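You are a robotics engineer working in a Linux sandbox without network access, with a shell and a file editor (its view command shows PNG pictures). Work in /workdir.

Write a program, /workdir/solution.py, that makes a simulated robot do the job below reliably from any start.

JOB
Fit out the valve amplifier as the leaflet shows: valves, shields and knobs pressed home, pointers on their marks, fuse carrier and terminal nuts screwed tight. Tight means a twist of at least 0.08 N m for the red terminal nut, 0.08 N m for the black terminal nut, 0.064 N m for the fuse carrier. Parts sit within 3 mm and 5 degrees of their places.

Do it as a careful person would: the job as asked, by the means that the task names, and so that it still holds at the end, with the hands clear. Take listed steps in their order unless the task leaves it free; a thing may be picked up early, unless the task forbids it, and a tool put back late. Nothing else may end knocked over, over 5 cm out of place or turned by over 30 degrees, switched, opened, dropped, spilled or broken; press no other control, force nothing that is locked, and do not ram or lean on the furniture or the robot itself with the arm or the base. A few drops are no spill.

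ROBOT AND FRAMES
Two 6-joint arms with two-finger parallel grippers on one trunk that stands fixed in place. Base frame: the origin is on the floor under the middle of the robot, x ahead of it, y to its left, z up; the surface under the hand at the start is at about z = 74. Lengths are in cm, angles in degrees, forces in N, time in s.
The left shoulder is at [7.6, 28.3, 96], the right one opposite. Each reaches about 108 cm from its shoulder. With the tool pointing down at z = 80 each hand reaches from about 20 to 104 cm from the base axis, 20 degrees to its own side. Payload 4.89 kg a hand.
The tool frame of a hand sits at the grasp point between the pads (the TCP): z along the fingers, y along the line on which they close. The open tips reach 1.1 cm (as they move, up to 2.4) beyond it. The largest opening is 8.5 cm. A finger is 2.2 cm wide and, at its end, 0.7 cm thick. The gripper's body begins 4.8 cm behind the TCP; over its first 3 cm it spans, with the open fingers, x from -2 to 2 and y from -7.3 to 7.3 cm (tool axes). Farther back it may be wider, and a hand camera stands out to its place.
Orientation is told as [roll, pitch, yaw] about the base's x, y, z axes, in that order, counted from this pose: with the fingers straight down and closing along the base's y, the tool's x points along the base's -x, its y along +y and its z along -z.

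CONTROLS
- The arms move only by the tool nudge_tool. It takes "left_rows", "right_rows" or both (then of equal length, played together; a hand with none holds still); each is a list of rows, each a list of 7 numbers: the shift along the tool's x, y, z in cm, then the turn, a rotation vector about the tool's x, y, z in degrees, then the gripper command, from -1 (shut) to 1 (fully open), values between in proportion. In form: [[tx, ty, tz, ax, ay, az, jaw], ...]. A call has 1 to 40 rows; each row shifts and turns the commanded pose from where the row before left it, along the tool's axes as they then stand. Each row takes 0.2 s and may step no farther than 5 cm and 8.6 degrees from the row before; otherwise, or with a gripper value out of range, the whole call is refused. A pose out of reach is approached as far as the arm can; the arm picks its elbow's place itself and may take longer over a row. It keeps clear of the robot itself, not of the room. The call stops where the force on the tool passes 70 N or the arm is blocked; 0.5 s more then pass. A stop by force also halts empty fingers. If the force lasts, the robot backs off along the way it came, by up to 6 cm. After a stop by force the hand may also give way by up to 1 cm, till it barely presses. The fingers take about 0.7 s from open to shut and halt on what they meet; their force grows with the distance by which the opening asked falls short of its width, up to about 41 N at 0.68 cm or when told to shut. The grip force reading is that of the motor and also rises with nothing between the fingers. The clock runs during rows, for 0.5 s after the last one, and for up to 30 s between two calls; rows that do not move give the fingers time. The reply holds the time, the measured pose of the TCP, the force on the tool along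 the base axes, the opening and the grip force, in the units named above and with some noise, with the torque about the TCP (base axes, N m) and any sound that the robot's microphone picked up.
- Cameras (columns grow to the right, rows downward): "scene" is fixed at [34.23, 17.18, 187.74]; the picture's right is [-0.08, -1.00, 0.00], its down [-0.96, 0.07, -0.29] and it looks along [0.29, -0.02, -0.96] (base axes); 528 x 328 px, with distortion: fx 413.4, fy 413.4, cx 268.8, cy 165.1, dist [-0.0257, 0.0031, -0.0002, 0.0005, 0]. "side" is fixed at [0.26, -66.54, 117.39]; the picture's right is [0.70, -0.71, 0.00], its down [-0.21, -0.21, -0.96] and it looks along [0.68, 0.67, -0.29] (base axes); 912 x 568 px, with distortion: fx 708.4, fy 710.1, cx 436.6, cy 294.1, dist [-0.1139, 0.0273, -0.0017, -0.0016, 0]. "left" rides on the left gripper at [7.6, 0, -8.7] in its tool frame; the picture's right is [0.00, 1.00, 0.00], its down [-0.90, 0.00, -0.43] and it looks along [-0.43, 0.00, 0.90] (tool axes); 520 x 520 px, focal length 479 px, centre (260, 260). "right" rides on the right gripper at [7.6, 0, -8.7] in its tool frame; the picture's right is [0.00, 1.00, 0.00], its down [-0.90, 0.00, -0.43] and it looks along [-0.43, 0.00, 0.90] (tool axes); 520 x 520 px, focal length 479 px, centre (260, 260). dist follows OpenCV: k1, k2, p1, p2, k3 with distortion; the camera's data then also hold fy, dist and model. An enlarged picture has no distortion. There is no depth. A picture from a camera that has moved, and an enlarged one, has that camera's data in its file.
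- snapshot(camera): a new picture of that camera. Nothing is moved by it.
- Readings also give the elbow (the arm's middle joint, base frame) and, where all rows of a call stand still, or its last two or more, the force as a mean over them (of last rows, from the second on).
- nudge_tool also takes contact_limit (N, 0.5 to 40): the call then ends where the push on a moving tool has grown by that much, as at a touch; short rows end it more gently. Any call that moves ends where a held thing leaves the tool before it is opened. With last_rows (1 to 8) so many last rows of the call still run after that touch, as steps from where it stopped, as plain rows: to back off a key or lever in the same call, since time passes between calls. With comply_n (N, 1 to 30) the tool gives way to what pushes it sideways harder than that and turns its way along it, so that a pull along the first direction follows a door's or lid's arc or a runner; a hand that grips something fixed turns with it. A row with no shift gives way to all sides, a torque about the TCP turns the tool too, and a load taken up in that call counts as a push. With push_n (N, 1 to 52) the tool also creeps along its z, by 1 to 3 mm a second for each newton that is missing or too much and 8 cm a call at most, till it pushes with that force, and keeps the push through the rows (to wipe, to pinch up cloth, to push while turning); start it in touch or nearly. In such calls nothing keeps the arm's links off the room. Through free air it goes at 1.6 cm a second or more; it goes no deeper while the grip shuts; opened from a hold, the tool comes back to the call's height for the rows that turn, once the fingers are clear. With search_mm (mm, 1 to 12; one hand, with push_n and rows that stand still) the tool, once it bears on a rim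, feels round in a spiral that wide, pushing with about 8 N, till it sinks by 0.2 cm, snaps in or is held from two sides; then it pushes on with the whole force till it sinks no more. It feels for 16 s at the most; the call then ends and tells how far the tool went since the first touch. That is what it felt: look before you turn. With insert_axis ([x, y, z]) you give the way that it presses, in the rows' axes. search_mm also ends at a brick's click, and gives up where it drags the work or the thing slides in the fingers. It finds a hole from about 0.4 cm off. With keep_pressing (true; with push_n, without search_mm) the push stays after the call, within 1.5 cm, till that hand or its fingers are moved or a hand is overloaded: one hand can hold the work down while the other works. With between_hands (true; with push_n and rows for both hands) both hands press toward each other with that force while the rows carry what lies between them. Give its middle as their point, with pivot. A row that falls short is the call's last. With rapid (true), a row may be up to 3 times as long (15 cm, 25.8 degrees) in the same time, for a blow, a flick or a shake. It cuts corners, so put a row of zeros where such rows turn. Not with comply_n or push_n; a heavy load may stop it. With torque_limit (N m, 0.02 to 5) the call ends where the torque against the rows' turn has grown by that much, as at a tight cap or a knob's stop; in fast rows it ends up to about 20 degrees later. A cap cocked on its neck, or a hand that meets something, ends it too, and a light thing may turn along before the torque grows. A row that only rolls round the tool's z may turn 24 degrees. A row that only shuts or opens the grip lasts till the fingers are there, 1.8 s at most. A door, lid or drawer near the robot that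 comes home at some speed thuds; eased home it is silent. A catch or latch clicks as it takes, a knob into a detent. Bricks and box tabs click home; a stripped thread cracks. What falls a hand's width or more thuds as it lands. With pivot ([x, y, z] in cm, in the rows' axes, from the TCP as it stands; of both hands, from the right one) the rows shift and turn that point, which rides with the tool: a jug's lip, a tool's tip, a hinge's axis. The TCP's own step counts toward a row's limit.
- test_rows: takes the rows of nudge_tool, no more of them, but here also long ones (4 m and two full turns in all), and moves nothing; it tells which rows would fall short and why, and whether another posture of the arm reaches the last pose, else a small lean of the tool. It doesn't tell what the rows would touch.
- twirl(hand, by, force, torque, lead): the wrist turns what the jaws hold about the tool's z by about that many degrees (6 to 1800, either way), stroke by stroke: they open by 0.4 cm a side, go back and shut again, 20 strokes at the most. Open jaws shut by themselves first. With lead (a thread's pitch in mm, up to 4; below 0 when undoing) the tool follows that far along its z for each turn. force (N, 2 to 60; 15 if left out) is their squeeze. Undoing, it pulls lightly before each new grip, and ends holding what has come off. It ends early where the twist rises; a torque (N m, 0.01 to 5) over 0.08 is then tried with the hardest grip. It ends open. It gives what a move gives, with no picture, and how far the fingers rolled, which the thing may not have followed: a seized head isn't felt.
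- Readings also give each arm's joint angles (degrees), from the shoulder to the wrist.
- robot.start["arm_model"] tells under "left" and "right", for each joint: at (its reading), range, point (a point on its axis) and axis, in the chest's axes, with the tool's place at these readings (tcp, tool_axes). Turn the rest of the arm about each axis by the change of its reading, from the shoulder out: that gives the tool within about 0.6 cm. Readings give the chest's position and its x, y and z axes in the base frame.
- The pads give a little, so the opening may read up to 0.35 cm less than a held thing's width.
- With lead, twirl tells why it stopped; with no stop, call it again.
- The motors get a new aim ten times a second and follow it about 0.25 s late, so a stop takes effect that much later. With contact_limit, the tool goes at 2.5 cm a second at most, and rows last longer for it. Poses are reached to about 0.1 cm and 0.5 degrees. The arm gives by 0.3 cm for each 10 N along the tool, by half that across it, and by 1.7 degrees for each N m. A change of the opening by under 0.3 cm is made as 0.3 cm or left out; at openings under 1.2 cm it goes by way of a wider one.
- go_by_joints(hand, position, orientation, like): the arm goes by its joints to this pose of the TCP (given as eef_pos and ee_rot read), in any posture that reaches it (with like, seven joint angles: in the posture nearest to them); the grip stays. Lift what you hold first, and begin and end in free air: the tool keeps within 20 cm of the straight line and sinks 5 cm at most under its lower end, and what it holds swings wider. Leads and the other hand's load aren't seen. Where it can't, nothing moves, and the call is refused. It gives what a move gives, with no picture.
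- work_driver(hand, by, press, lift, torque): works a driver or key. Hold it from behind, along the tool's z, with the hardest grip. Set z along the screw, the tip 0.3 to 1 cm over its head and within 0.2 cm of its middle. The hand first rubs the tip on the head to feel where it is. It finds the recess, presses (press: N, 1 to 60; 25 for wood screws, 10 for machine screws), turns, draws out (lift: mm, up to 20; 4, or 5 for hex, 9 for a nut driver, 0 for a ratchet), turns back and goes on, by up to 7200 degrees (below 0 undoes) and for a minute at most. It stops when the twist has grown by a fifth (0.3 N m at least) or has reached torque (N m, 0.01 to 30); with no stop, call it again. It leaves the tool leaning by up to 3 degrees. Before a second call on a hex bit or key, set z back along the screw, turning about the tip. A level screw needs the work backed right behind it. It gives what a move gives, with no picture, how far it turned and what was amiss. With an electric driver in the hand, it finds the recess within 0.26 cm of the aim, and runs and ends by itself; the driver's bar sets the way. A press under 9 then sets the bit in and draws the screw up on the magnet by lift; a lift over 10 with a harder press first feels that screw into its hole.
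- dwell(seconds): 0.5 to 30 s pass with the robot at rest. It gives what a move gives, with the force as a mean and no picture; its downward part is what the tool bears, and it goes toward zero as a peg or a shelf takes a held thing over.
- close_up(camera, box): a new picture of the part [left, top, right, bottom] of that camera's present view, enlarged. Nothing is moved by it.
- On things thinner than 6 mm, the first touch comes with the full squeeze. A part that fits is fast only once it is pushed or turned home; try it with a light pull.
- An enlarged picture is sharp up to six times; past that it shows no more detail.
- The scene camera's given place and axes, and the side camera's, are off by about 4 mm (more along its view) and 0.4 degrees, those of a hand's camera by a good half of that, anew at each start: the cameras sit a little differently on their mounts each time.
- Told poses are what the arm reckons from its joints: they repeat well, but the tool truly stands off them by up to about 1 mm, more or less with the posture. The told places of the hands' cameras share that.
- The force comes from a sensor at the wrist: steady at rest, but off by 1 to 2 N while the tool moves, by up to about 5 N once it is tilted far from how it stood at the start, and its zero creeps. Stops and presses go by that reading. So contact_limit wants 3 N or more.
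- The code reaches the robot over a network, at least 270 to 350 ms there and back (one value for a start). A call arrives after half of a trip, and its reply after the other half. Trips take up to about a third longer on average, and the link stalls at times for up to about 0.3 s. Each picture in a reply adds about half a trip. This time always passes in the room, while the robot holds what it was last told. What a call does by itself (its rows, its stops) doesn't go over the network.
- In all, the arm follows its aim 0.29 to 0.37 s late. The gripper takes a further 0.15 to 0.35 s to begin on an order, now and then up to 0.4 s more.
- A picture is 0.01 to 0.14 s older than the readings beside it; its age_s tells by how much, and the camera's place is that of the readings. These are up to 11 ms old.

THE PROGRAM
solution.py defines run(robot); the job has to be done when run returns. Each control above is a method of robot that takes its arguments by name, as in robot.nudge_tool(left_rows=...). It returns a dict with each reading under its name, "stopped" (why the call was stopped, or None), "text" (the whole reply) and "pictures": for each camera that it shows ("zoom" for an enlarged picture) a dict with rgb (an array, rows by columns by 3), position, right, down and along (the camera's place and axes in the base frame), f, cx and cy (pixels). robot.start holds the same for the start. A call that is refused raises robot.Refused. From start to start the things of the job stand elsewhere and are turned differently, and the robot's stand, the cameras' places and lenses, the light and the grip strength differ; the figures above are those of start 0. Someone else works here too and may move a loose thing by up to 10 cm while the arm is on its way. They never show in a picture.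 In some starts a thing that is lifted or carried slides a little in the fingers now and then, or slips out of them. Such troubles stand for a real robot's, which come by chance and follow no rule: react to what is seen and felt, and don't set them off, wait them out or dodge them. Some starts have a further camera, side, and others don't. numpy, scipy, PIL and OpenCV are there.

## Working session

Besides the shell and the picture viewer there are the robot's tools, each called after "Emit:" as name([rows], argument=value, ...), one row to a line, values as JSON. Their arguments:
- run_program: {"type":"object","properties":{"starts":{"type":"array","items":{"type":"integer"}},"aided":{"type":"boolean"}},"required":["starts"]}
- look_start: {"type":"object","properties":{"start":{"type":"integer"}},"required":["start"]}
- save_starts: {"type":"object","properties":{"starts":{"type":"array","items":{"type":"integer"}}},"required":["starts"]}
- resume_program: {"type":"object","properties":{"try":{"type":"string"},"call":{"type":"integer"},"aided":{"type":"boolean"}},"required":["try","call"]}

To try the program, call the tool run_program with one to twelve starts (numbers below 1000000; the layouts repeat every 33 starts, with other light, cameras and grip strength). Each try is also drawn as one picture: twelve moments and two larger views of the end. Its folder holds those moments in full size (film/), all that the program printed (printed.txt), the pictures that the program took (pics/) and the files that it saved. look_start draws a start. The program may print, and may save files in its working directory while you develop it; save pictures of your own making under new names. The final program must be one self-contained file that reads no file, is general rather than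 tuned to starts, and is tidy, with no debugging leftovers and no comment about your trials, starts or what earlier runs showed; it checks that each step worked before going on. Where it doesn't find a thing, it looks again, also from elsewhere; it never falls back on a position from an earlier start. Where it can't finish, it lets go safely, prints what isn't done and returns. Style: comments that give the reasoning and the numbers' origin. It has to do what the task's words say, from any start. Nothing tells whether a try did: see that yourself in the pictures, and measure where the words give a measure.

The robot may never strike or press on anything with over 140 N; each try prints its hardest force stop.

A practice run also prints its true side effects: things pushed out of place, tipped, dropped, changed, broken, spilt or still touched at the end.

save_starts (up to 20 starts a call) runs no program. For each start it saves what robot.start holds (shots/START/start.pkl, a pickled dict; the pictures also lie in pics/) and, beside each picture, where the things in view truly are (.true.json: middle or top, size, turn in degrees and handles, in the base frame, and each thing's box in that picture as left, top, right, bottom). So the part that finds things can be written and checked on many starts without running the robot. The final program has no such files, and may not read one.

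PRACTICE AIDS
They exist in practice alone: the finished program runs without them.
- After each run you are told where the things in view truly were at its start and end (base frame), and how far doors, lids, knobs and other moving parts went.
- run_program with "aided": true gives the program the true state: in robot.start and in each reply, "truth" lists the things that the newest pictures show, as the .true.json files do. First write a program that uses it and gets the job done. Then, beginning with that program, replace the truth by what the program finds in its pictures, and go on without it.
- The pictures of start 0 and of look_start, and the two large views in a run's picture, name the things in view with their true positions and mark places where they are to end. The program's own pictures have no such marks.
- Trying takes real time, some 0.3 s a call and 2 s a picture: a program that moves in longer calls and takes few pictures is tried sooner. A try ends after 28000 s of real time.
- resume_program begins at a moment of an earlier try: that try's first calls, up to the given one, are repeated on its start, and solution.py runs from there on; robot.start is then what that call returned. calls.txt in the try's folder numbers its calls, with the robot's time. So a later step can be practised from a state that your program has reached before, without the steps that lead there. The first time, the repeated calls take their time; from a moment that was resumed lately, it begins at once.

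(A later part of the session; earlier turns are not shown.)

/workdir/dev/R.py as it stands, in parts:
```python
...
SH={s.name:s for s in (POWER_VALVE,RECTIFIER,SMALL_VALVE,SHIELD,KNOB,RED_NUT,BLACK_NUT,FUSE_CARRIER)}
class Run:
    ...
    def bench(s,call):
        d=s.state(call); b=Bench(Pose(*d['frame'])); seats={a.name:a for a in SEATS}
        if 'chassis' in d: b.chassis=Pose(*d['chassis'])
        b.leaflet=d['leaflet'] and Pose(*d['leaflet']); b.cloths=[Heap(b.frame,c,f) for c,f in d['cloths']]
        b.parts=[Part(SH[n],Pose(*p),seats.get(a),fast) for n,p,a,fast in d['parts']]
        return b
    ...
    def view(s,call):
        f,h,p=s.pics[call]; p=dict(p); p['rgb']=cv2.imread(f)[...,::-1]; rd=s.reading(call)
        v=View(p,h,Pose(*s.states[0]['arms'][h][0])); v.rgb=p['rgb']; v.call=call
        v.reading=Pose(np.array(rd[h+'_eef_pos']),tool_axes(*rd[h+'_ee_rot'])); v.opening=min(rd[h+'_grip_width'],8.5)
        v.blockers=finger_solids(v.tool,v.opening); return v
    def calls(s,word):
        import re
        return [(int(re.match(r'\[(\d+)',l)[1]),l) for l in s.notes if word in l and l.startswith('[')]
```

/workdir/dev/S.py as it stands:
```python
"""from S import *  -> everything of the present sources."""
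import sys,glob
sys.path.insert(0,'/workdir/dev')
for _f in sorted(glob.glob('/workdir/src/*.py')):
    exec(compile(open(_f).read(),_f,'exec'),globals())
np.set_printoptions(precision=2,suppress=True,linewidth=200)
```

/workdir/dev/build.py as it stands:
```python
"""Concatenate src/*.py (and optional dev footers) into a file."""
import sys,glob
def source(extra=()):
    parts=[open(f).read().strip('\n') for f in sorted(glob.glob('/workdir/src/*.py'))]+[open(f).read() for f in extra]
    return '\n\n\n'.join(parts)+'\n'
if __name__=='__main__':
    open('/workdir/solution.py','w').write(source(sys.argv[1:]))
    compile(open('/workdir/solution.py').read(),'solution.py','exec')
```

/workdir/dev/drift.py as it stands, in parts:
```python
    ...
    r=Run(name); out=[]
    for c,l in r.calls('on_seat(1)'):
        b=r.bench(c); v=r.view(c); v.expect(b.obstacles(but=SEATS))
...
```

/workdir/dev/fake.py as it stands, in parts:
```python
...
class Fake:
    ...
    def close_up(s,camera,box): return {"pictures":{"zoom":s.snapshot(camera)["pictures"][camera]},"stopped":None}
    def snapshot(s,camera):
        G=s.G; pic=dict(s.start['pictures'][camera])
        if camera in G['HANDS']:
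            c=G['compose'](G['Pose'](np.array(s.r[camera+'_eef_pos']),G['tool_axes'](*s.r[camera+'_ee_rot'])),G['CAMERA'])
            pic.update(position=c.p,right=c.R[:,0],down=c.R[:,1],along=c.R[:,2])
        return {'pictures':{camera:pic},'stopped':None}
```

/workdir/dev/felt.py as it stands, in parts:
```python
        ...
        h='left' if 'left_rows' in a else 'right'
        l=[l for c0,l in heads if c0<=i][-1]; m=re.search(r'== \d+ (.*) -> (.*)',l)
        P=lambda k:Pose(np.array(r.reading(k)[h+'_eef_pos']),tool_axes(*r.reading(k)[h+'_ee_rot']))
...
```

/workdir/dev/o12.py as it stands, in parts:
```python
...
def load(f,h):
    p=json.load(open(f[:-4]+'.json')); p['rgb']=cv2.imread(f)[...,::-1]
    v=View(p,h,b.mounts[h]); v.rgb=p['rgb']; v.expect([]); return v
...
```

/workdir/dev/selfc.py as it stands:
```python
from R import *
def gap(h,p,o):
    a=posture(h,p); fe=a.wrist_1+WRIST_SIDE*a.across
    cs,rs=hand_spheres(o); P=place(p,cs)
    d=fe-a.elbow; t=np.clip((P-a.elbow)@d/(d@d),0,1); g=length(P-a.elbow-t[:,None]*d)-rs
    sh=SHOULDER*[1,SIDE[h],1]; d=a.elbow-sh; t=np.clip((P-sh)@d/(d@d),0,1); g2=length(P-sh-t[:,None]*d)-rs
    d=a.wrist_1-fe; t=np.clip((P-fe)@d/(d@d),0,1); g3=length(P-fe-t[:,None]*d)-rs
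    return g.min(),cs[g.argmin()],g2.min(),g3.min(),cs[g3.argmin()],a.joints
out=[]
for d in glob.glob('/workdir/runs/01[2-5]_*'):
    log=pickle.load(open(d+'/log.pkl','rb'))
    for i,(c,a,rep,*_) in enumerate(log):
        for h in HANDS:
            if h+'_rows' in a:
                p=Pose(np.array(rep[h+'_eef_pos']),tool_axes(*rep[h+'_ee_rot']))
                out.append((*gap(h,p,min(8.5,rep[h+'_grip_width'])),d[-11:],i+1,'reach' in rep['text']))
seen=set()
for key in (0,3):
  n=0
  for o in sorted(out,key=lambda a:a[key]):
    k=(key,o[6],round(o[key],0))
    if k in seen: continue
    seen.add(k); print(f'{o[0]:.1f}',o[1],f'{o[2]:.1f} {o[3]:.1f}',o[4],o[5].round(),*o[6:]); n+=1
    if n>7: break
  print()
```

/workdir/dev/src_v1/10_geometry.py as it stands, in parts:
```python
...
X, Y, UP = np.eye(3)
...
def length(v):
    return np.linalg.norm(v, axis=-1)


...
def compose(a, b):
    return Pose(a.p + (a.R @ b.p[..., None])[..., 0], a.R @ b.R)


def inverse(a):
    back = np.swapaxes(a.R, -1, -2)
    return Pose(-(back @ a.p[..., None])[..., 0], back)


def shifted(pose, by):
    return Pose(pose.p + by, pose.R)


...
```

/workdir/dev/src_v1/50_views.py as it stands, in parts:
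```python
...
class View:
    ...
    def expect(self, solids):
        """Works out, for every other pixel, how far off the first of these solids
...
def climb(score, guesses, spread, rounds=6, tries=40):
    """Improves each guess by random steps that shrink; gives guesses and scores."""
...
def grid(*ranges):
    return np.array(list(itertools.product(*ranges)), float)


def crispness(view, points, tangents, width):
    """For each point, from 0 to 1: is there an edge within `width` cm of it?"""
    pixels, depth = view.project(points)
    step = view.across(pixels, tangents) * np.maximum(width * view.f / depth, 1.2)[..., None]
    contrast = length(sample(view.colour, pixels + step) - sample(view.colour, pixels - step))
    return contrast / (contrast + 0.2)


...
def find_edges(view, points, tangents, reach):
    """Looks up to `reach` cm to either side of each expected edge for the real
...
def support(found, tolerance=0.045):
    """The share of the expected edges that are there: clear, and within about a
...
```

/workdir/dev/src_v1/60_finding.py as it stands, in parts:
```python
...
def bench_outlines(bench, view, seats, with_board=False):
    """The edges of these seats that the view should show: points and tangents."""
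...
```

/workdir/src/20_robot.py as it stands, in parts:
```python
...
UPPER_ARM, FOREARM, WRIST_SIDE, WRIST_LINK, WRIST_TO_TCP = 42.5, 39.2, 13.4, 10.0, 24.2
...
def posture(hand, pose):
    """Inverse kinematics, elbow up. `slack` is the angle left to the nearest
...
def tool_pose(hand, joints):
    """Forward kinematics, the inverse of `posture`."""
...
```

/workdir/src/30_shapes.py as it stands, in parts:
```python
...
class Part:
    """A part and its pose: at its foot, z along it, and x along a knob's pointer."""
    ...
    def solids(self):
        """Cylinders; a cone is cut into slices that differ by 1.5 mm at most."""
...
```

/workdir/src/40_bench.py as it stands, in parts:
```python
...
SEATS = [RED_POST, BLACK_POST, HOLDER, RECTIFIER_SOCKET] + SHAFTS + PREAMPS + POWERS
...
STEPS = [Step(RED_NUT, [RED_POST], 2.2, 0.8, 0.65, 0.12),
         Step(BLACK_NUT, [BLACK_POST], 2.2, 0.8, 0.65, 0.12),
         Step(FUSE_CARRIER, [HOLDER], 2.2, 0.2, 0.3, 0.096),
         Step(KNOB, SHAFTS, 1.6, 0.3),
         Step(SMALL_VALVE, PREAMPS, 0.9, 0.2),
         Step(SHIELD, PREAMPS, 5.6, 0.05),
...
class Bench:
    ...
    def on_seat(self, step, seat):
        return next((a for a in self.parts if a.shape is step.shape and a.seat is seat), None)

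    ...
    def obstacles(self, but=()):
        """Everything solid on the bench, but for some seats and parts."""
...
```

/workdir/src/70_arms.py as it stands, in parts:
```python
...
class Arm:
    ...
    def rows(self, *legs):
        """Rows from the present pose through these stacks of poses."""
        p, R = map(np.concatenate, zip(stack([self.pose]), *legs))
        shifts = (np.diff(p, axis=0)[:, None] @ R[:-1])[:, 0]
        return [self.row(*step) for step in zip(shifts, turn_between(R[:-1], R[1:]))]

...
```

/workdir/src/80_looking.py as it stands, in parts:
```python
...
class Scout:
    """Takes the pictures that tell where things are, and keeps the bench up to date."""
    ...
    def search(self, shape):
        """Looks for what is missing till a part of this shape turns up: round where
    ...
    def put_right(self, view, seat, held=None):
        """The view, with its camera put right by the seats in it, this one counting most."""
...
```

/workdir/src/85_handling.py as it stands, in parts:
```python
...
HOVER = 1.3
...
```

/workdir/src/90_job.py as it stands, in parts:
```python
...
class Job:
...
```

```bash
cd /workdir/dev; cat > moved.py <<'E'
from R import *
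import re
for name in sys.argv[1:]:
    r=Run(name); heads=r.calls('== '); out=[]
    for c,l in r.calls('on_seat(')+r.calls('in_hand'):
        if name.endswith('34') and c>1000: continue
        m=re.search(r'== \d+ (.*) -> (.*)',[l for c0,l in heads if c0<c][-1]); seat={a.name:a for a in SEATS}[m[2]]
        b=r.bench(c-1); v=r.view(c); sc=Scout(None,b,None); sc.casts=r.states[0]['casts']
        step=[s for s in STEPS if s.shape is SH[m[1]]][0]
        home=b.home(step,seat)
        if 'in_hand' in l: home=shifted(home,(step.rim-step.home+HOVER)*UP)
        held=Part(step.shape,compose(inverse(v.tool),home))
        sc.put_right(v,seat,held)
        v.expect(b.obstacles(but=SEATS)+Part(step.shape,home).solids())
        pts,tan=bench_outlines(b,v,SEATS)
        if len(pts)<20: out.append((c,len(pts),np.nan,np.nan,np.nan)); continue
        e=support([find_edges(v,pts,tan,0.12)])
        def score(g): return crispness(v,pts+np.column_stack([g,0*g[:,0]])[:,None],tan,0.1).mean(-1)
        g=grid(*[np.arange(-2,2.1,0.2)]*2); g,s=climb(score,g[np.argsort(-score(g))[:3]],(0.1,0.1))
        g=g[s.argmax()]; e2=support([find_edges(v,pts+[*g,0],tan,0.12)])
        out.append((c,len(pts),e,e2,length(g)))
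    o=np.array(sorted(out))
    if name.endswith('34'): print(' '.join(f'{int(a[0])}:{a[2]:.2f}/{a[3]:.2f}' for a in o[o[:,0]>280]))
    else: print(name,'few',(o[:,1]<20).sum(),'of',len(o),'lowest',' '.join(f'{int(a[0])}:n{int(a[1])} {a[2]:.2f}/{a[3]:.2f}/{a[4]:.1f}' for a in o[np.argsort(o[:,2])[:3]]),'| max gain %.2f'%np.nanmax(o[:,3]-o[:,2]))
E
python moved.py 015_start3{4,6,7,8,9} 015_start4{2,3,8,9} 015_start5{1,2} 015_start64
```

```text
285:0.71/0.72 290:0.64/0.64 300:0.74/0.71 348:0.78/0.75 353:0.24/0.46 355:0.12/0.30 357:0.10/0.26 393:0.12/0.32 395:0.11/0.31 397:0.11/0.30 673:0.21/0.36 678:0.18/0.41 691:0.48/0.49 696:0.41/0.31 698:0.34/0.27 700:0.15/0.26 714:0.21/0.33 718:0.19/0.28 722:0.21/0.28 724:0.33/0.28 726:0.42/0.38 728:0.20/0.40 736:0.21/0.30 744:0.21/0.32 756:0.19/0.32 761:0.15/0.28 763:0.16/0.28 765:0.14/0.25 783:0.24/0.50 788:0.22/0.34 790:0.19/0.27 792:0.13/0.30 799:0.14/0.26 801:0.15/0.27 803:0.19/0.32 821:0.22/0.52 826:0.21/0.36 828:0.17/0.27 830:0.13/0.33 839:0.16/0.35 841:0.17/0.28 843:0.14/0.23 861:0.19/0.32 866:0.21/0.35 874:0.21/0.31 876:0.15/0.33 878:0.18/0.21 896:0.24/0.50 901:0.23/0.31 903:0.19/0.27 905:0.14/0.31 918:0.13/0.27 922:0.11/0.31 924:0.12/0.35 928:0.12/0.41 945:0.13/0.39 950:0.17/0.24 953:0.15/0.34 955:0.11/0.25 990:0.16/0.30 995:0.16/0.30 998:0.19/0.35 1000:0.20/0.28
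015_start36 few 0 of 34 lowest 277:n230 0.49/0.49/0.1 282:n132 0.50/0.48/0.1 146:n57 0.51/0.46/0.0 | max gain 0.03
015_start37 few 1 of 46 lowest 395:n60 0.36/0.37/0.1 444:n127 0.49/0.44/0.1 414:n38 0.57/0.50/0.1 | max gain 0.01
015_start38 few 0 of 35 lowest 428:n94 0.51/0.48/0.1 433:n67 0.53/0.53/0.0 380:n69 0.55/0.43/0.1 | max gain 0.01
015_start39 few 2 of 33 lowest 428:n48 0.54/0.47/0.1 349:n43 0.56/0.52/0.1 403:n157 0.60/0.48/0.1 | max gain 0.00
015_start42 few 1 of 32 lowest 419:n55 0.41/0.38/0.1 438:n32 0.53/0.50/0.2 176:n118 0.63/0.62/0.0 | max gain 0.00
015_start43 few 1 of 46 lowest 207:n48 0.34/0.37/0.1 463:n105 0.45/0.39/0.1 135:n47 0.56/0.54/0.0 | max gain 0.03
015_start48 few 0 of 45 lowest 328:n45 0.41/0.35/0.1 422:n161 0.46/0.40/0.1 399:n165 0.47/0.40/0.1 | max gain 0.01
015_start49 few 0 of 31 lowest 166:n93 0.54/0.53/0.0 389:n32 0.58/0.61/0.3 369:n32 0.59/0.56/0.2 | max gain 0.02
015_start51 few 0 of 31 lowest 1134:n96 0.46/0.45/0.1 1115:n65 0.52/0.44/0.1 1152:n102 0.54/0.52/0.1 | max gain 0.01
015_start52 few 0 of 37 lowest 288:n46 0.42/0.38/0.0 387:n95 0.42/0.35/0.1 385:n144 0.48/0.48/0.1 | max gain 0.01
015_start64 few 3 of 39 lowest 272:n240 0.40/0.39/0.2 436:n72 0.41/0.38/0.1 416:n42 0.41/0.39/0.0 | max gain 0.02
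```

```bash
cd /workdir/dev; sed -i "s#glob.glob('/workdir/runs/01\[2-5\]_\*')#glob.glob('/workdir/runs/01[245]_*')#" selfc.py; python selfc.py; python - <<'E'
import pickle,glob
for d in sorted(glob.glob('/workdir/runs/00[3-7]*')):
    try: log=pickle.load(open(d+'/log.pkl','rb'))
    except Exception as e: continue
    n=0
    for e in log:
        if e[0]=='close_up' and n<2:
            n+=1; print(d[-12:],e[1],{k:{a:b for a,b in p.items() if a in('f','cx','cy','along')} for k,p in e[2]['pictures'].items()}, 'left_eef_pos' in e[2])
E
python -c "
import cv2,glob
print([cv2.imread(f).shape for f in sorted(glob.glob('/workdir/runs/00[3-7]*/pics/*zoom*.png'))[::12]])"; grep -h -m2 "close_up" /workdir/runs/005_start0/solution.py
```

```text
2.8 [ 8.1 -0.4 -9.9] 41.5 2.8 [ 8.1 -0.4 -9.9] [ 60.  49.  86.  95. 153. -43.] 015_start51 271 False
2.9 [ 8.1 -0.4 -9.9] 41.6 2.9 [ 8.1 -0.4 -9.9] [ 60.  50.  88.  99. 153. -44.] 015_start39 99 False
3.3 [ 8.1 -0.4 -9.9] 39.8 3.3 [ 8.1 -0.4 -9.9] [ 40.  43. 109. 151. 152. -49.] 015_start34 42 False
3.6 [ 8.1 -0.4 -9.9] 37.9 3.6 [ 8.1 -0.4 -9.9] [ 51.  57.  70.  65. 147. -25.] 012_start23 212 False
4.0 [ 8.1  0.4 -9.9] 40.8 4.0 [ 8.1  0.4 -9.9] [ 56.  43.  97. 112. 147. -18.] 015_start37 61 False
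4.4 [ 8.1 -0.4 -9.9] 36.4 4.5 [ 8.1 -0.4 -9.9] [ 50.  62.  57.  56. 144. -22.] /012_start2 139 False
4.5 [ 8.1  0.4 -9.9] 38.9 4.5 [ 8.1  0.4 -9.9] [ 37.  56.  39.  65. 141. -39.] 015_start34 1032 False
4.5 [ 8.1  0.4 -9.9] 43.1 4.5 [ 8.1  0.4 -9.9] [ 26.  43.  99. 146. 142. -33.] 015_start49 86 False

2.8 [ 8.1 -0.4 -9.9] 41.5 2.8 [ 8.1 -0.4 -9.9] [ 60.  49.  86.  95. 153. -43.] 015_start51 271 False
2.9 [ 8.1 -0.4 -9.9] 41.6 2.9 [ 8.1 -0.4 -9.9] [ 60.  50.  88.  99. 153. -44.] 015_start39 99 False
3.3 [ 8.1 -0.4 -9.9] 39.8 3.3 [ 8.1 -0.4 -9.9] [ 40.  43. 109. 151. 152. -49.] 015_start34 42 False
3.6 [ 8.1 -0.4 -9.9] 37.9 3.6 [ 8.1 -0.4 -9.9] [ 51.  57.  70.  65. 147. -25.] 012_start23 212 False
4.0 [ 8.1  0.4 -9.9] 40.8 4.0 [ 8.1  0.4 -9.9] [ 56.  43.  97. 112. 147. -18.] 015_start37 61 False
4.5 [ 8.1  0.4 -9.9] 38.9 4.5 [ 8.1  0.4 -9.9] [ 37.  56.  39.  65. 141. -39.] 015_start34 1032 False
4.5 [ 8.1  0.4 -9.9] 43.1 4.5 [ 8.1  0.4 -9.9] [ 26.  43.  99. 146. 142. -33.] 015_start49 86 False
4.5 [ 8.1 -0.4 -9.9] 36.9 4.5 [ 8.1 -0.4 -9.9] [ 50.  66.  56.  60. 144. -23.] /012_start2 141 False

[(520, 520, 3), (572, 912, 3), (520, 520, 3), (520, 520, 3), (520, 520, 3), (520, 520, 3), (520, 520, 3), (520, 520, 3)]
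    if zoom: b.r.close_up(camera=h,box=[130,50,390,310])
```

```bash
cd /workdir; cat > dev/e9.py <<'E'
def run(robot):
    import pickle
    job = Job(robot); arm = job.arms["left"]; out = []
    q0 = posture("left", arm.pose).joints
    first = True
    for q1, q2, q3 in ((11.8, 41, 110), (50, 50, 60), (30, 20, 135)):
        for q6 in (-116, 0, 100):
            for q4 in (-40, 0, 40, 90, 130, 160, 190, 220, 250):
                for q5end in (160, 20):
                    if q5end == 20 and (q6 != -116): continue
                    qa = np.array([q1, q2, q3, q4, 90, q6], float); qb = qa.copy(); qb[4] = q5end
                    Q = np.vstack([np.linspace(q0, qa, 9)[1:], np.linspace(qa, qb, 15)[1:]])
                    try:
                        r = robot.test_rows(left_rows=arm.rows(tool_pose("left", Q)))
                    except robot.Refused as e:
                        print("refused", e); continue
                    if first: print(r); first = False
                    out.append((Q, {k: v for k, v in r.items() if k != "pictures"}))
    z = robot.close_up(camera="left", box=[100, 60, 300, 260])
    print({k: (v if k != "pictures" else {c: {a: (b if a != "rgb" else b.shape) for a, b in p.items()} for c, p in v.items()}) for k, v in z.items()})
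    z = robot.snapshot(camera="left")
    print({k: (v if k != "pictures" else {c: {a: (b if a != "rgb" else b.shape) for a, b in p.items()} for c, p in v.items()}) for k, v in z.items()})
    pickle.dump(out, open("scan.pkl", "wb"))
E
python dev/build.py dev/e9.py
```

```text
(no output)
```

Emit:
run_program(starts=[18])

```text
start 18: the program ran to its end; ended at 44 s after 110 calls; force stops 0; side effects: none; picture: runs/016_start18/film.png
truly, at the start (base frame, cm): rectifier valve middle [92.5, 28.5, 76.2], turned 133.0 degrees; power valve middle [92.6, 33.6, 76.0], turned -49.0 degrees; power valve middle [84.0, 26.0, 79.9], turned -90.0 degrees; power valve middle [85.8, -37.1, 76.3], turned -38.0 degrees; power valve middle [71.2, -34.7, 76.4], turned 79.0 degrees; small valve middle [74.0, 36.5, 79.0], turned -90.0 degrees; valve shield middle [52.2, 13.5, 75.4], turned -58.0 degrees; small valve middle [74.0, -22.0, 79.0], turned -90.0 degrees; valve shield middle [79.1, -40.4, 75.4], turned -75.0 degrees; pointer knob middle [59.1, -14.4, 75.7], turned -146.0 degrees; pointer knob middle [62.3, -3.6, 75.7], turned 14.0 degrees; pointer knob middle [50.6, -30.5, 74.9], turned 81.0 degrees; red terminal nut middle [60.5, 30.5, 75.5], turned 104.0 degrees; black terminal nut middle [58.3, 14.5, 75.5], turned 1.0 degrees; fuse carrier middle [66.9, 43.9, 75.1], turned 63.0 degrees; amplifier chassis middle [78.0, 3.0, 80.5], turned -90.0 degrees
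truly, at the end (base frame, cm): rectifier valve middle [92.5, 28.5, 76.2], turned 133.0 degrees; power valve middle [92.6, 33.6, 76.0], turned -49.0 degrees; power valve middle [84.0, 26.0, 79.9], turned -90.0 degrees; power valve middle [85.8, -37.1, 76.3], turned -38.0 degrees; power valve middle [71.2, -34.7, 76.4], turned 79.0 degrees; small valve middle [74.0, 36.5, 79.0], turned -90.0 degrees; valve shield middle [52.2, 13.5, 75.4], turned -58.0 degrees; small valve middle [74.0, -22.0, 79.0], turned -90.0 degrees; valve shield middle [79.1, -40.4, 75.4], turned -75.0 degrees; pointer knob middle [59.1, -14.4, 75.7], turned -146.0 degrees; pointer knob middle [62.3, -3.6, 75.7], turned 14.0 degrees; pointer knob middle [50.6, -30.5, 74.9], turned 81.0 degrees; red terminal nut middle [60.5, 30.5, 75.5], turned 104.0 degrees; black terminal nut middle [58.3, 14.5, 75.5], turned 1.0 degrees; fuse carrier middle [66.9, 43.9, 75.1], turned 63.0 degrees; amplifier chassis middle [78.0, 3.0, 80.5], turned -90.0 degrees
{'stopped': None, 'text': "left hand would fall short: row 13, 14, 15, 16, 17, 18, 19, 20, 21, 22 (row 13: the arm would meet the robot's body; short by 0.7 cm and 2.0 degrees; no clear posture reaches the last pose from here; it does with the tool turned by [-12.0, 0.0, 9.0] degrees about the base axes)", 'left hand would fall short': "row 13, 14, 15, 16, 17, 18, 19, 20, 21, 22 (row 13: the arm would meet the robot's body; short by 0.7 cm and 2.0 degrees; no clear posture reaches the last pose from here; it does with the tool turned by [-12.0, 0.0, 9.0] degrees about the base axes)", 'pictures': {}}
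{'stopped': None, 'text': '2.60 times; it has an f, cx and cy of its own', '2.60 times; it has an f, cx and cy of its own': '', 'pictures': {'zoom': {'position': array([ 59.83,  29.99, 115.94]), 'right': array([ 0.0018,  1.    , -0.0011]), 'down': array([ 0.9032, -0.0011,  0.4292]), 'along': array([ 0.4292, -0.0017, -0.9032]), 'f': 1245.6, 'cx': 416.0, 'cy': 520.0, 'age_s': 0.027, 'rgb': (520, 520, 3)}}}
{'stopped': None, 'text': 'taken', 'taken': '', 'pictures': {'left': {'position': array([ 59.83,  29.99, 115.94]), 'right': array([ 0.0018,  1.    , -0.0011]), 'down': array([ 0.9032, -0.0011,  0.4292]), 'along': array([ 0.4292, -0.0017, -0.9032]), 'f': 479.1, 'cx': 260.0, 'cy': 260.0, 'age_s': 0.042, 'rgb': (520, 520, 3)}}}
```

```bash
cd /workdir/dev; cat > scan.py <<'E'
from S import *
import pickle,re
out=pickle.load(open('/workdir/runs/016_start18/scan.pkl','rb'))
def seg(P,a,b):
    d=b-a; t=np.clip((P-a)@d/(d@d),0,1); return length(P-a-t[:,None]*d)
for Q,r in out:
    t=r['text']; m=re.search(r'\(row (\d+): ([^;]*)',t)
    if not m: 
        continue
    k=int(m[1])-1; q=Q[k]; p=tool_pose('left',q); a=posture('left',p); fe=a.wrist_1+WRIST_SIDE*a.across
    P=p.p+np.linspace(-22,0,12)[:,None]*p.R[:,2]
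    print(Q[-1].round().astype(int),'row',k+1,q.round().astype(int),m[2][:30],'tcp',p.p.round(),'w2',a.wrist_2.round(),'hand-forearm %.1f'%seg(P,a.elbow,fe).min())
print([r['text'] for Q,r in out if 'short' not in r['text']][:2], len(out))
E
python scan.py
```

```text
[  12   41  110  -40  160 -116] row 13 [  12   41  110  -40  115 -116] the arm would meet the robot's tcp [ 46.  30. 117.] w2 [40. 21. 96.] hand-forearm 6.4
[  12   41  110    0  160 -116] row 13 [  12   41  110    0  115 -116] the arm would meet the robot's tcp [ 32.  33. 108.] w2 [41. 21. 89.] hand-forearm 10.5
[  12   41  110   40  160 -116] row 21 [  12   41  110   40  155 -116] the arm would meet the robot's tcp [41. 43. 88.] w2 [46. 20. 84.] hand-forearm 11.5
[  12   41  110   90  160 -116] row 20 [  12   41  110   90  150 -116] the arm would meet the robot's tcp [48. 41. 79.] w2 [54. 18. 85.] hand-forearm 12.1
[  12   41  110  130  160 -116] row 20 [  12   41  110  130  150 -116] the arm would meet the robot's tcp [58. 39. 79.] w2 [58. 17. 90.] hand-forearm 12.1
[  12   41  110  160  160 -116] row 20 [  12   41  110  160  150 -116] the arm would meet the robot's tcp [65. 37. 83.] w2 [59. 17. 95.] hand-forearm 12.1
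[  12   41  110  190  160 -116] row 20 [  12   41  110  190  150 -116] the arm would meet the robot's tcp [69. 37. 91.] w2 [ 57.  18. 100.] hand-forearm 12.1
[  12   41  110  220  160 -116] row 21 [  12   41  110  220  155 -116] the arm would meet the robot's tcp [66. 38. 99.] w2 [ 53.  19. 103.] hand-forearm 11.2
[  12   41  110  250  160 -116] row 20 [  12   41  110  250  150 -116] the arm would meet the robot's tcp [ 64.  38. 106.] w2 [ 48.  20. 104.] hand-forearm 9.4
[ 12  41 110 -40 160   0] row 10 [ 12  41 110 -40 100   0] the arm would meet the robot's tcp [ 45.  24. 119.] w2 [40. 21. 96.] hand-forearm 10.9
[ 12  41 110 250 160   0] row 20 [ 12  41 110 250 150   0] the arm would meet the robot's tcp [ 64.  38. 106.] w2 [ 48.  20. 104.] hand-forearm 9.4
[ 12  41 110 -40 160 100] row 12 [ 12  41 110 -40 110 100] the arm would meet the robot's tcp [ 45.  29. 118.] w2 [40. 21. 96.] hand-forearm 7.9
[ 12  41 110   0 160 100] row 14 [ 12  41 110   0 120 100] the arm would meet the robot's tcp [ 33.  35. 107.] w2 [41. 21. 89.] hand-forearm 10.1
[ 12  41 110  40 160 100] row 22 [ 12  41 110  40 160 100] the arm would meet the robot's tcp [43. 44. 87.] w2 [46. 20. 84.] hand-forearm 11.0
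[ 12  41 110  90 160 100] row 22 [ 12  41 110  90 160 100] the arm would meet the robot's tcp [51. 42. 81.] w2 [54. 18. 85.] hand-forearm 11.0
[ 12  41 110 130 160 100] row 22 [ 12  41 110 130 160 100] the arm would meet the robot's tcp [60. 40. 82.] w2 [58. 17. 90.] hand-forearm 11.0
[ 12  41 110 160 160 100] row 22 [ 12  41 110 160 160 100] the arm would meet the robot's tcp [65. 39. 87.] w2 [59. 17. 95.] hand-forearm 11.0
[ 12  41 110 190 160 100] row 22 [ 12  41 110 190 160 100] the arm would meet the robot's tcp [67. 39. 94.] w2 [ 57.  18. 100.] hand-forearm 11.0
[ 12  41 110 220 160 100] row 22 [ 12  41 110 220 160 100] the arm would meet the robot's tcp [ 65.  39. 100.] w2 [ 53.  19. 103.] hand-forearm 10.5
[ 12  41 110 250 160 100] row 22 [ 12  41 110 250 160 100] the arm would meet the robot's tcp [ 60.  40. 105.] w2 [ 48.  20. 104.] hand-forearm 7.6
[  50   50   60  -40  160 -116] row 6 [ 37  42  65  -6  90 -87] the arm would meet the other a tcp [ 29.   7. 116.] w2 [ 47.  -6. 107.] hand-forearm 15.4
[  50   50   60  -40   20 -116] row 6 [ 37  42  65  -6  90 -87] the arm would meet the other a tcp [ 29.   7. 116.] w2 [ 47.  -6. 107.] hand-forearm 15.4
[  50   50   60    0  160 -116] row 5 [ 31  38  68  37  90 -73] the arm would meet the other a tcp [ 38.   8. 101.] w2 [ 57.  -4. 110.] hand-forearm 16.9
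[  50   50   60    0   20 -116] row 5 [ 31  38  68  37  90 -73] the arm would meet the other a tcp [ 38.   8. 101.] w2 [ 57.  -4. 110.] hand-forearm 16.9
[  50   50   60   40  160 -116] row 5 [ 31  38  68  62  90 -73] the arm would meet the other a tcp [46.  3. 95.] w2 [ 60.  -6. 112.] hand-forearm 16.9
[  50   50   60   40   20 -116] row 5 [ 31  38  68  62  90 -73] the arm would meet the other a tcp [46.  3. 95.] w2 [ 60.  -6. 112.] hand-forearm 16.9
[  50   50   60   90  160 -116] row 5 [ 31  38  68  93  90 -73] the arm would meet the other a tcp [58. -4. 93.] w2 [ 62.  -7. 117.] hand-forearm 16.9
[  50   50   60   90   20 -116] row 5 [ 31  38  68  93  90 -73] the arm would meet the other a tcp [58. -4. 93.] w2 [ 62.  -7. 117.] hand-forearm 16.9
[  50   50   60  130  160 -116] row 6 [ 37  42  65 122  90 -87] the arm would meet the other a tcp [ 63. -18.  96.] w2 [ 58. -14. 119.] hand-forearm 16.9
[  50   50   60  130   20 -116] row 6 [ 37  42  65 122  90 -87] the arm would meet the other a tcp [ 63. -18.  96.] w2 [ 58. -14. 119.] hand-forearm 16.9
[  50   50   60  160  160 -116] row 6 [ 37  42  65 144  90 -87] the arm would meet the other a tcp [ 68. -22. 103.] w2 [ 57. -13. 122.] hand-forearm 16.9
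[  50   50   60  160   20 -116] row 6 [ 37  42  65 144  90 -87] the arm would meet the other a tcp [ 68. -22. 103.] w2 [ 57. -13. 122.] hand-forearm 16.9
[  50   50   60  190  160 -116] row 6 [ 37  42  65 167  90 -87] the arm would meet the other a tcp [ 71. -24. 113.] w2 [ 54. -11. 125.] hand-forearm 16.9
[  50   50   60  190   20 -116] row 6 [ 37  42  65 167  90 -87] the arm would meet the other a tcp [ 71. -24. 113.] w2 [ 54. -11. 125.] hand-forearm 16.9
[  50   50   60  220  160 -116] row 6 [ 37  42  65 189  90 -87] the arm would meet the other a tcp [ 70. -24. 123.] w2 [ 51.  -9. 126.] hand-forearm 16.9
[  50   50   60  220   20 -116] row 6 [ 37  42  65 189  90 -87] the arm would meet the other a tcp [ 70. -24. 123.] w2 [ 51.  -9. 126.] hand-forearm 16.9
[  50   50   60  250  160 -116] row 6 [ 37  42  65 212  90 -87] the arm would meet the other a tcp [ 67. -21. 132.] w2 [ 48.  -7. 126.] hand-forearm 16.5
[  50   50   60  250   20 -116] row 6 [ 37  42  65 212  90 -87] the arm would meet the other a tcp [ 67. -21. 132.] w2 [ 48.  -7. 126.] hand-forearm 16.5
[ 50  50  60 -40 160   0] row 6 [37 42 65 -6 90  0] the arm would meet the other a tcp [ 29.   7. 116.] w2 [ 47.  -6. 107.] hand-forearm 15.4
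[ 50  50  60   0 160   0] row 5 [31 38 68 37 90 -1] the arm would meet the other a tcp [ 38.   8. 101.] w2 [ 57.  -4. 110.] hand-forearm 16.9
[ 50  50  60  40 160   0] row 5 [31 38 68 62 90 -1] the arm would meet the other a tcp [46.  3. 95.] w2 [ 60.  -6. 112.] hand-forearm 16.9
[ 50  50  60  90 160   0] row 5 [31 38 68 93 90 -1] the arm would meet the other a tcp [58. -4. 93.] w2 [ 62.  -7. 117.] hand-forearm 16.9
[ 50  50  60 130 160   0] row 6 [ 37  42  65 122  90   0] the arm would meet the other a tcp [ 63. -18.  96.] w2 [ 58. -14. 119.] hand-forearm 16.9
[ 50  50  60 160 160   0] row 6 [ 37  42  65 144  90   0] the arm would meet the other a tcp [ 68. -22. 103.] w2 [ 57. -13. 122.] hand-forearm 16.9
[ 50  50  60 190 160   0] row 6 [ 37  42  65 167  90   0] the arm would meet the other a tcp [ 71. -24. 113.] w2 [ 54. -11. 125.] hand-forearm 16.9
[ 50  50  60 220 160   0] row 6 [ 37  42  65 189  90   0] the arm would meet the other a tcp [ 70. -24. 123.] w2 [ 51.  -9. 126.] hand-forearm 16.9
[ 50  50  60 250 160   0] row 6 [ 37  42  65 212  90   0] the arm would meet the other a tcp [ 67. -21. 132.] w2 [ 48.  -7. 126.] hand-forearm 16.5
[ 50  50  60 -40 160 100] row 6 [37 42 65 -6 90 75] the arm would meet the other a tcp [ 29.   7. 116.] w2 [ 47.  -6. 107.] hand-forearm 15.4
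[ 50  50  60   0 160 100] row 5 [31 38 68 37 90 62] the arm would meet the other a tcp [ 38.   8. 101.] w2 [ 57.  -4. 110.] hand-forearm 16.9
[ 50  50  60  40 160 100] row 5 [31 38 68 62 90 62] the arm would meet the other a tcp [46.  3. 95.] w2 [ 60.  -6. 112.] hand-forearm 16.9
[ 50  50  60  90 160 100] row 5 [31 38 68 93 90 62] the arm would meet the other a tcp [58. -4. 93.] w2 [ 62.  -7. 117.] hand-forearm 16.9
[ 50  50  60 130 160 100] row 6 [ 37  42  65 122  90  75] the arm would meet the other a tcp [ 63. -18.  96.] w2 [ 58. -14. 119.] hand-forearm 16.9
[ 50  50  60 160 160 100] row 6 [ 37  42  65 144  90  75] the arm would meet the other a tcp [ 68. -22. 103.] w2 [ 57. -13. 122.] hand-forearm 16.9
[ 50  50  60 190 160 100] row 6 [ 37  42  65 167  90  75] the arm would meet the other a tcp [ 71. -24. 113.] w2 [ 54. -11. 125.] hand-forearm 16.9
[ 50  50  60 220 160 100] row 6 [ 37  42  65 189  90  75] the arm would meet the other a tcp [ 70. -24. 123.] w2 [ 51.  -9. 126.] hand-forearm 16.9
[ 50  50  60 250 160 100] row 6 [ 37  42  65 212  90  75] the arm would meet the other a tcp [ 67. -21. 132.] w2 [ 48.  -7. 126.] hand-forearm 16.5
[  30   20  135  -40  160 -116] row 6 [ 22  19 121  -6  90 -87] the arm would meet the robot's tcp [ 17.  23. 120.] w2 [ 29.  18. 100.] hand-forearm 15.4
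[  30   20  135  -40   20 -116] row 6 [ 22  19 121  -6  90 -87] the arm would meet the robot's tcp [ 17.  23. 120.] w2 [ 29.  18. 100.] hand-forearm 15.4
[  30   20  135    0  160 -116] row 7 [  26   20  128   12   90 -102] the arm would meet the robot's tcp [ 10.  25. 113.] w2 [25. 18. 96.] hand-forearm 16.9
[  30   20  135    0   20 -116] row 7 [  26   20  128   12   90 -102] the arm would meet the robot's tcp [ 10.  25. 113.] w2 [25. 18. 96.] hand-forearm 16.9
[  30   20  135   40  160 -116] row 7 [  26   20  128   47   90 -102] the arm would meet the robot's tcp [ 9. 26. 97.] w2 [30. 15. 93.] hand-forearm 16.9
[  30   20  135   40   20 -116] row 7 [  26   20  128   47   90 -102] the arm would meet the robot's tcp [ 9. 26. 97.] w2 [30. 15. 93.] hand-forearm 16.9
[  30   20  135   90  160 -116] row 8 [  30   20  135   90   90 -116] the arm would meet the robot's tcp [11. 24. 81.] w2 [30. 13. 91.] hand-forearm 16.9
[  30   20  135   90   20 -116] row 8 [  30   20  135   90   90 -116] the arm would meet the robot's tcp [11. 24. 81.] w2 [30. 13. 91.] hand-forearm 16.9
[  30   20  135  130  160 -116] row 20 [  30   20  135  130  150 -116] the arm would meet the robot's tcp [40. 31. 85.] w2 [34. 10. 96.] hand-forearm 12.1
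[  30   20  135  130   20 -116] row 14 [  30   20  135  130   60 -116] the arm would meet the robot's tcp [20.  4. 77.] w2 [34. 10. 96.] hand-forearm 17.7
[  30   20  135  160  160 -116] row 20 [  30   20  135  160  150 -116] the arm would meet the robot's tcp [46. 27. 89.] w2 [ 35.  10. 101.] hand-forearm 12.1
[  30   20  135  190  160 -116] row 20 [  30   20  135  190  150 -116] the arm would meet the robot's tcp [50. 25. 96.] w2 [ 33.  11. 106.] hand-forearm 12.1
[  30   20  135  220  160 -116] row 21 [  30   20  135  220  155 -116] the arm would meet the robot's tcp [ 49.  27. 105.] w2 [ 30.  13. 109.] hand-forearm 11.2
[  30   20  135  250  160 -116] row 20 [  30   20  135  250  150 -116] the arm would meet the robot's tcp [ 46.  27. 111.] w2 [ 25.  15. 110.] hand-forearm 9.4
[ 30  20 135 -40 160   0] row 10 [ 30  20 135 -40 100   0] the arm would meet the robot's tcp [ 25.  20. 126.] w2 [ 18.  20. 103.] hand-forearm 10.9
[ 30  20 135   0 160   0] row 8 [ 30  20 135   0  90   0] the arm would meet the robot's tcp [ 10.  24. 118.] w2 [18. 19. 96.] hand-forearm 16.7
[ 30  20 135  40 160   0] row 8 [ 30  20 135  40  90   0] the arm would meet the robot's tcp [  4.  28. 102.] w2 [23. 17. 91.] hand-forearm 16.9
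[ 30  20 135  90 160   0] row 7 [ 26  20 128  91  90   0] the arm would meet the robot's tcp [18. 21. 81.] w2 [37. 12. 94.] hand-forearm 16.9
[ 30  20 135 250 160   0] row 20 [ 30  20 135 250 150   0] the arm would meet the robot's tcp [ 46.  27. 111.] w2 [ 25.  15. 110.] hand-forearm 9.4
[ 30  20 135 -40 160 100] row 6 [ 22  19 121  -6  90  75] the arm would meet the robot's tcp [ 17.  23. 120.] w2 [ 29.  18. 100.] hand-forearm 15.4
[ 30  20 135   0 160 100] row 7 [ 26  20 128  12  90  87] the arm would meet the robot's tcp [ 10.  25. 113.] w2 [25. 18. 96.] hand-forearm 16.9
[ 30  20 135  40 160 100] row 7 [ 26  20 128  47  90  87] the arm would meet the robot's tcp [ 9. 26. 97.] w2 [30. 15. 93.] hand-forearm 16.9
[ 30  20 135  90 160 100] row 8 [ 30  20 135  90  90 100] the arm would meet the robot's tcp [11. 24. 81.] w2 [30. 13. 91.] hand-forearm 16.9
[ 30  20 135 130 160 100] row 22 [ 30  20 135 130 160 100] the arm would meet the robot's tcp [42. 32. 89.] w2 [34. 10. 96.] hand-forearm 11.0
[ 30  20 135 160 160 100] row 22 [ 30  20 135 160 160 100] the arm would meet the robot's tcp [47. 29. 93.] w2 [ 35.  10. 101.] hand-forearm 11.0
[ 30  20 135 190 160 100] row 22 [ 30  20 135 190 160 100] the arm would meet the robot's tcp [49. 28. 99.] w2 [ 33.  11. 106.] hand-forearm 11.0
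[ 30  20 135 220 160 100] row 22 [ 30  20 135 220 160 100] the arm would meet the robot's tcp [ 48.  29. 106.] w2 [ 30.  13. 109.] hand-forearm 10.5
[ 30  20 135 250 160 100] row 22 [ 30  20 135 250 160 100] the arm would meet the robot's tcp [ 44.  31. 111.] w2 [ 25.  15. 110.] hand-forearm 7.6
['every row is in reach', 'every row is in reach'] 108
```

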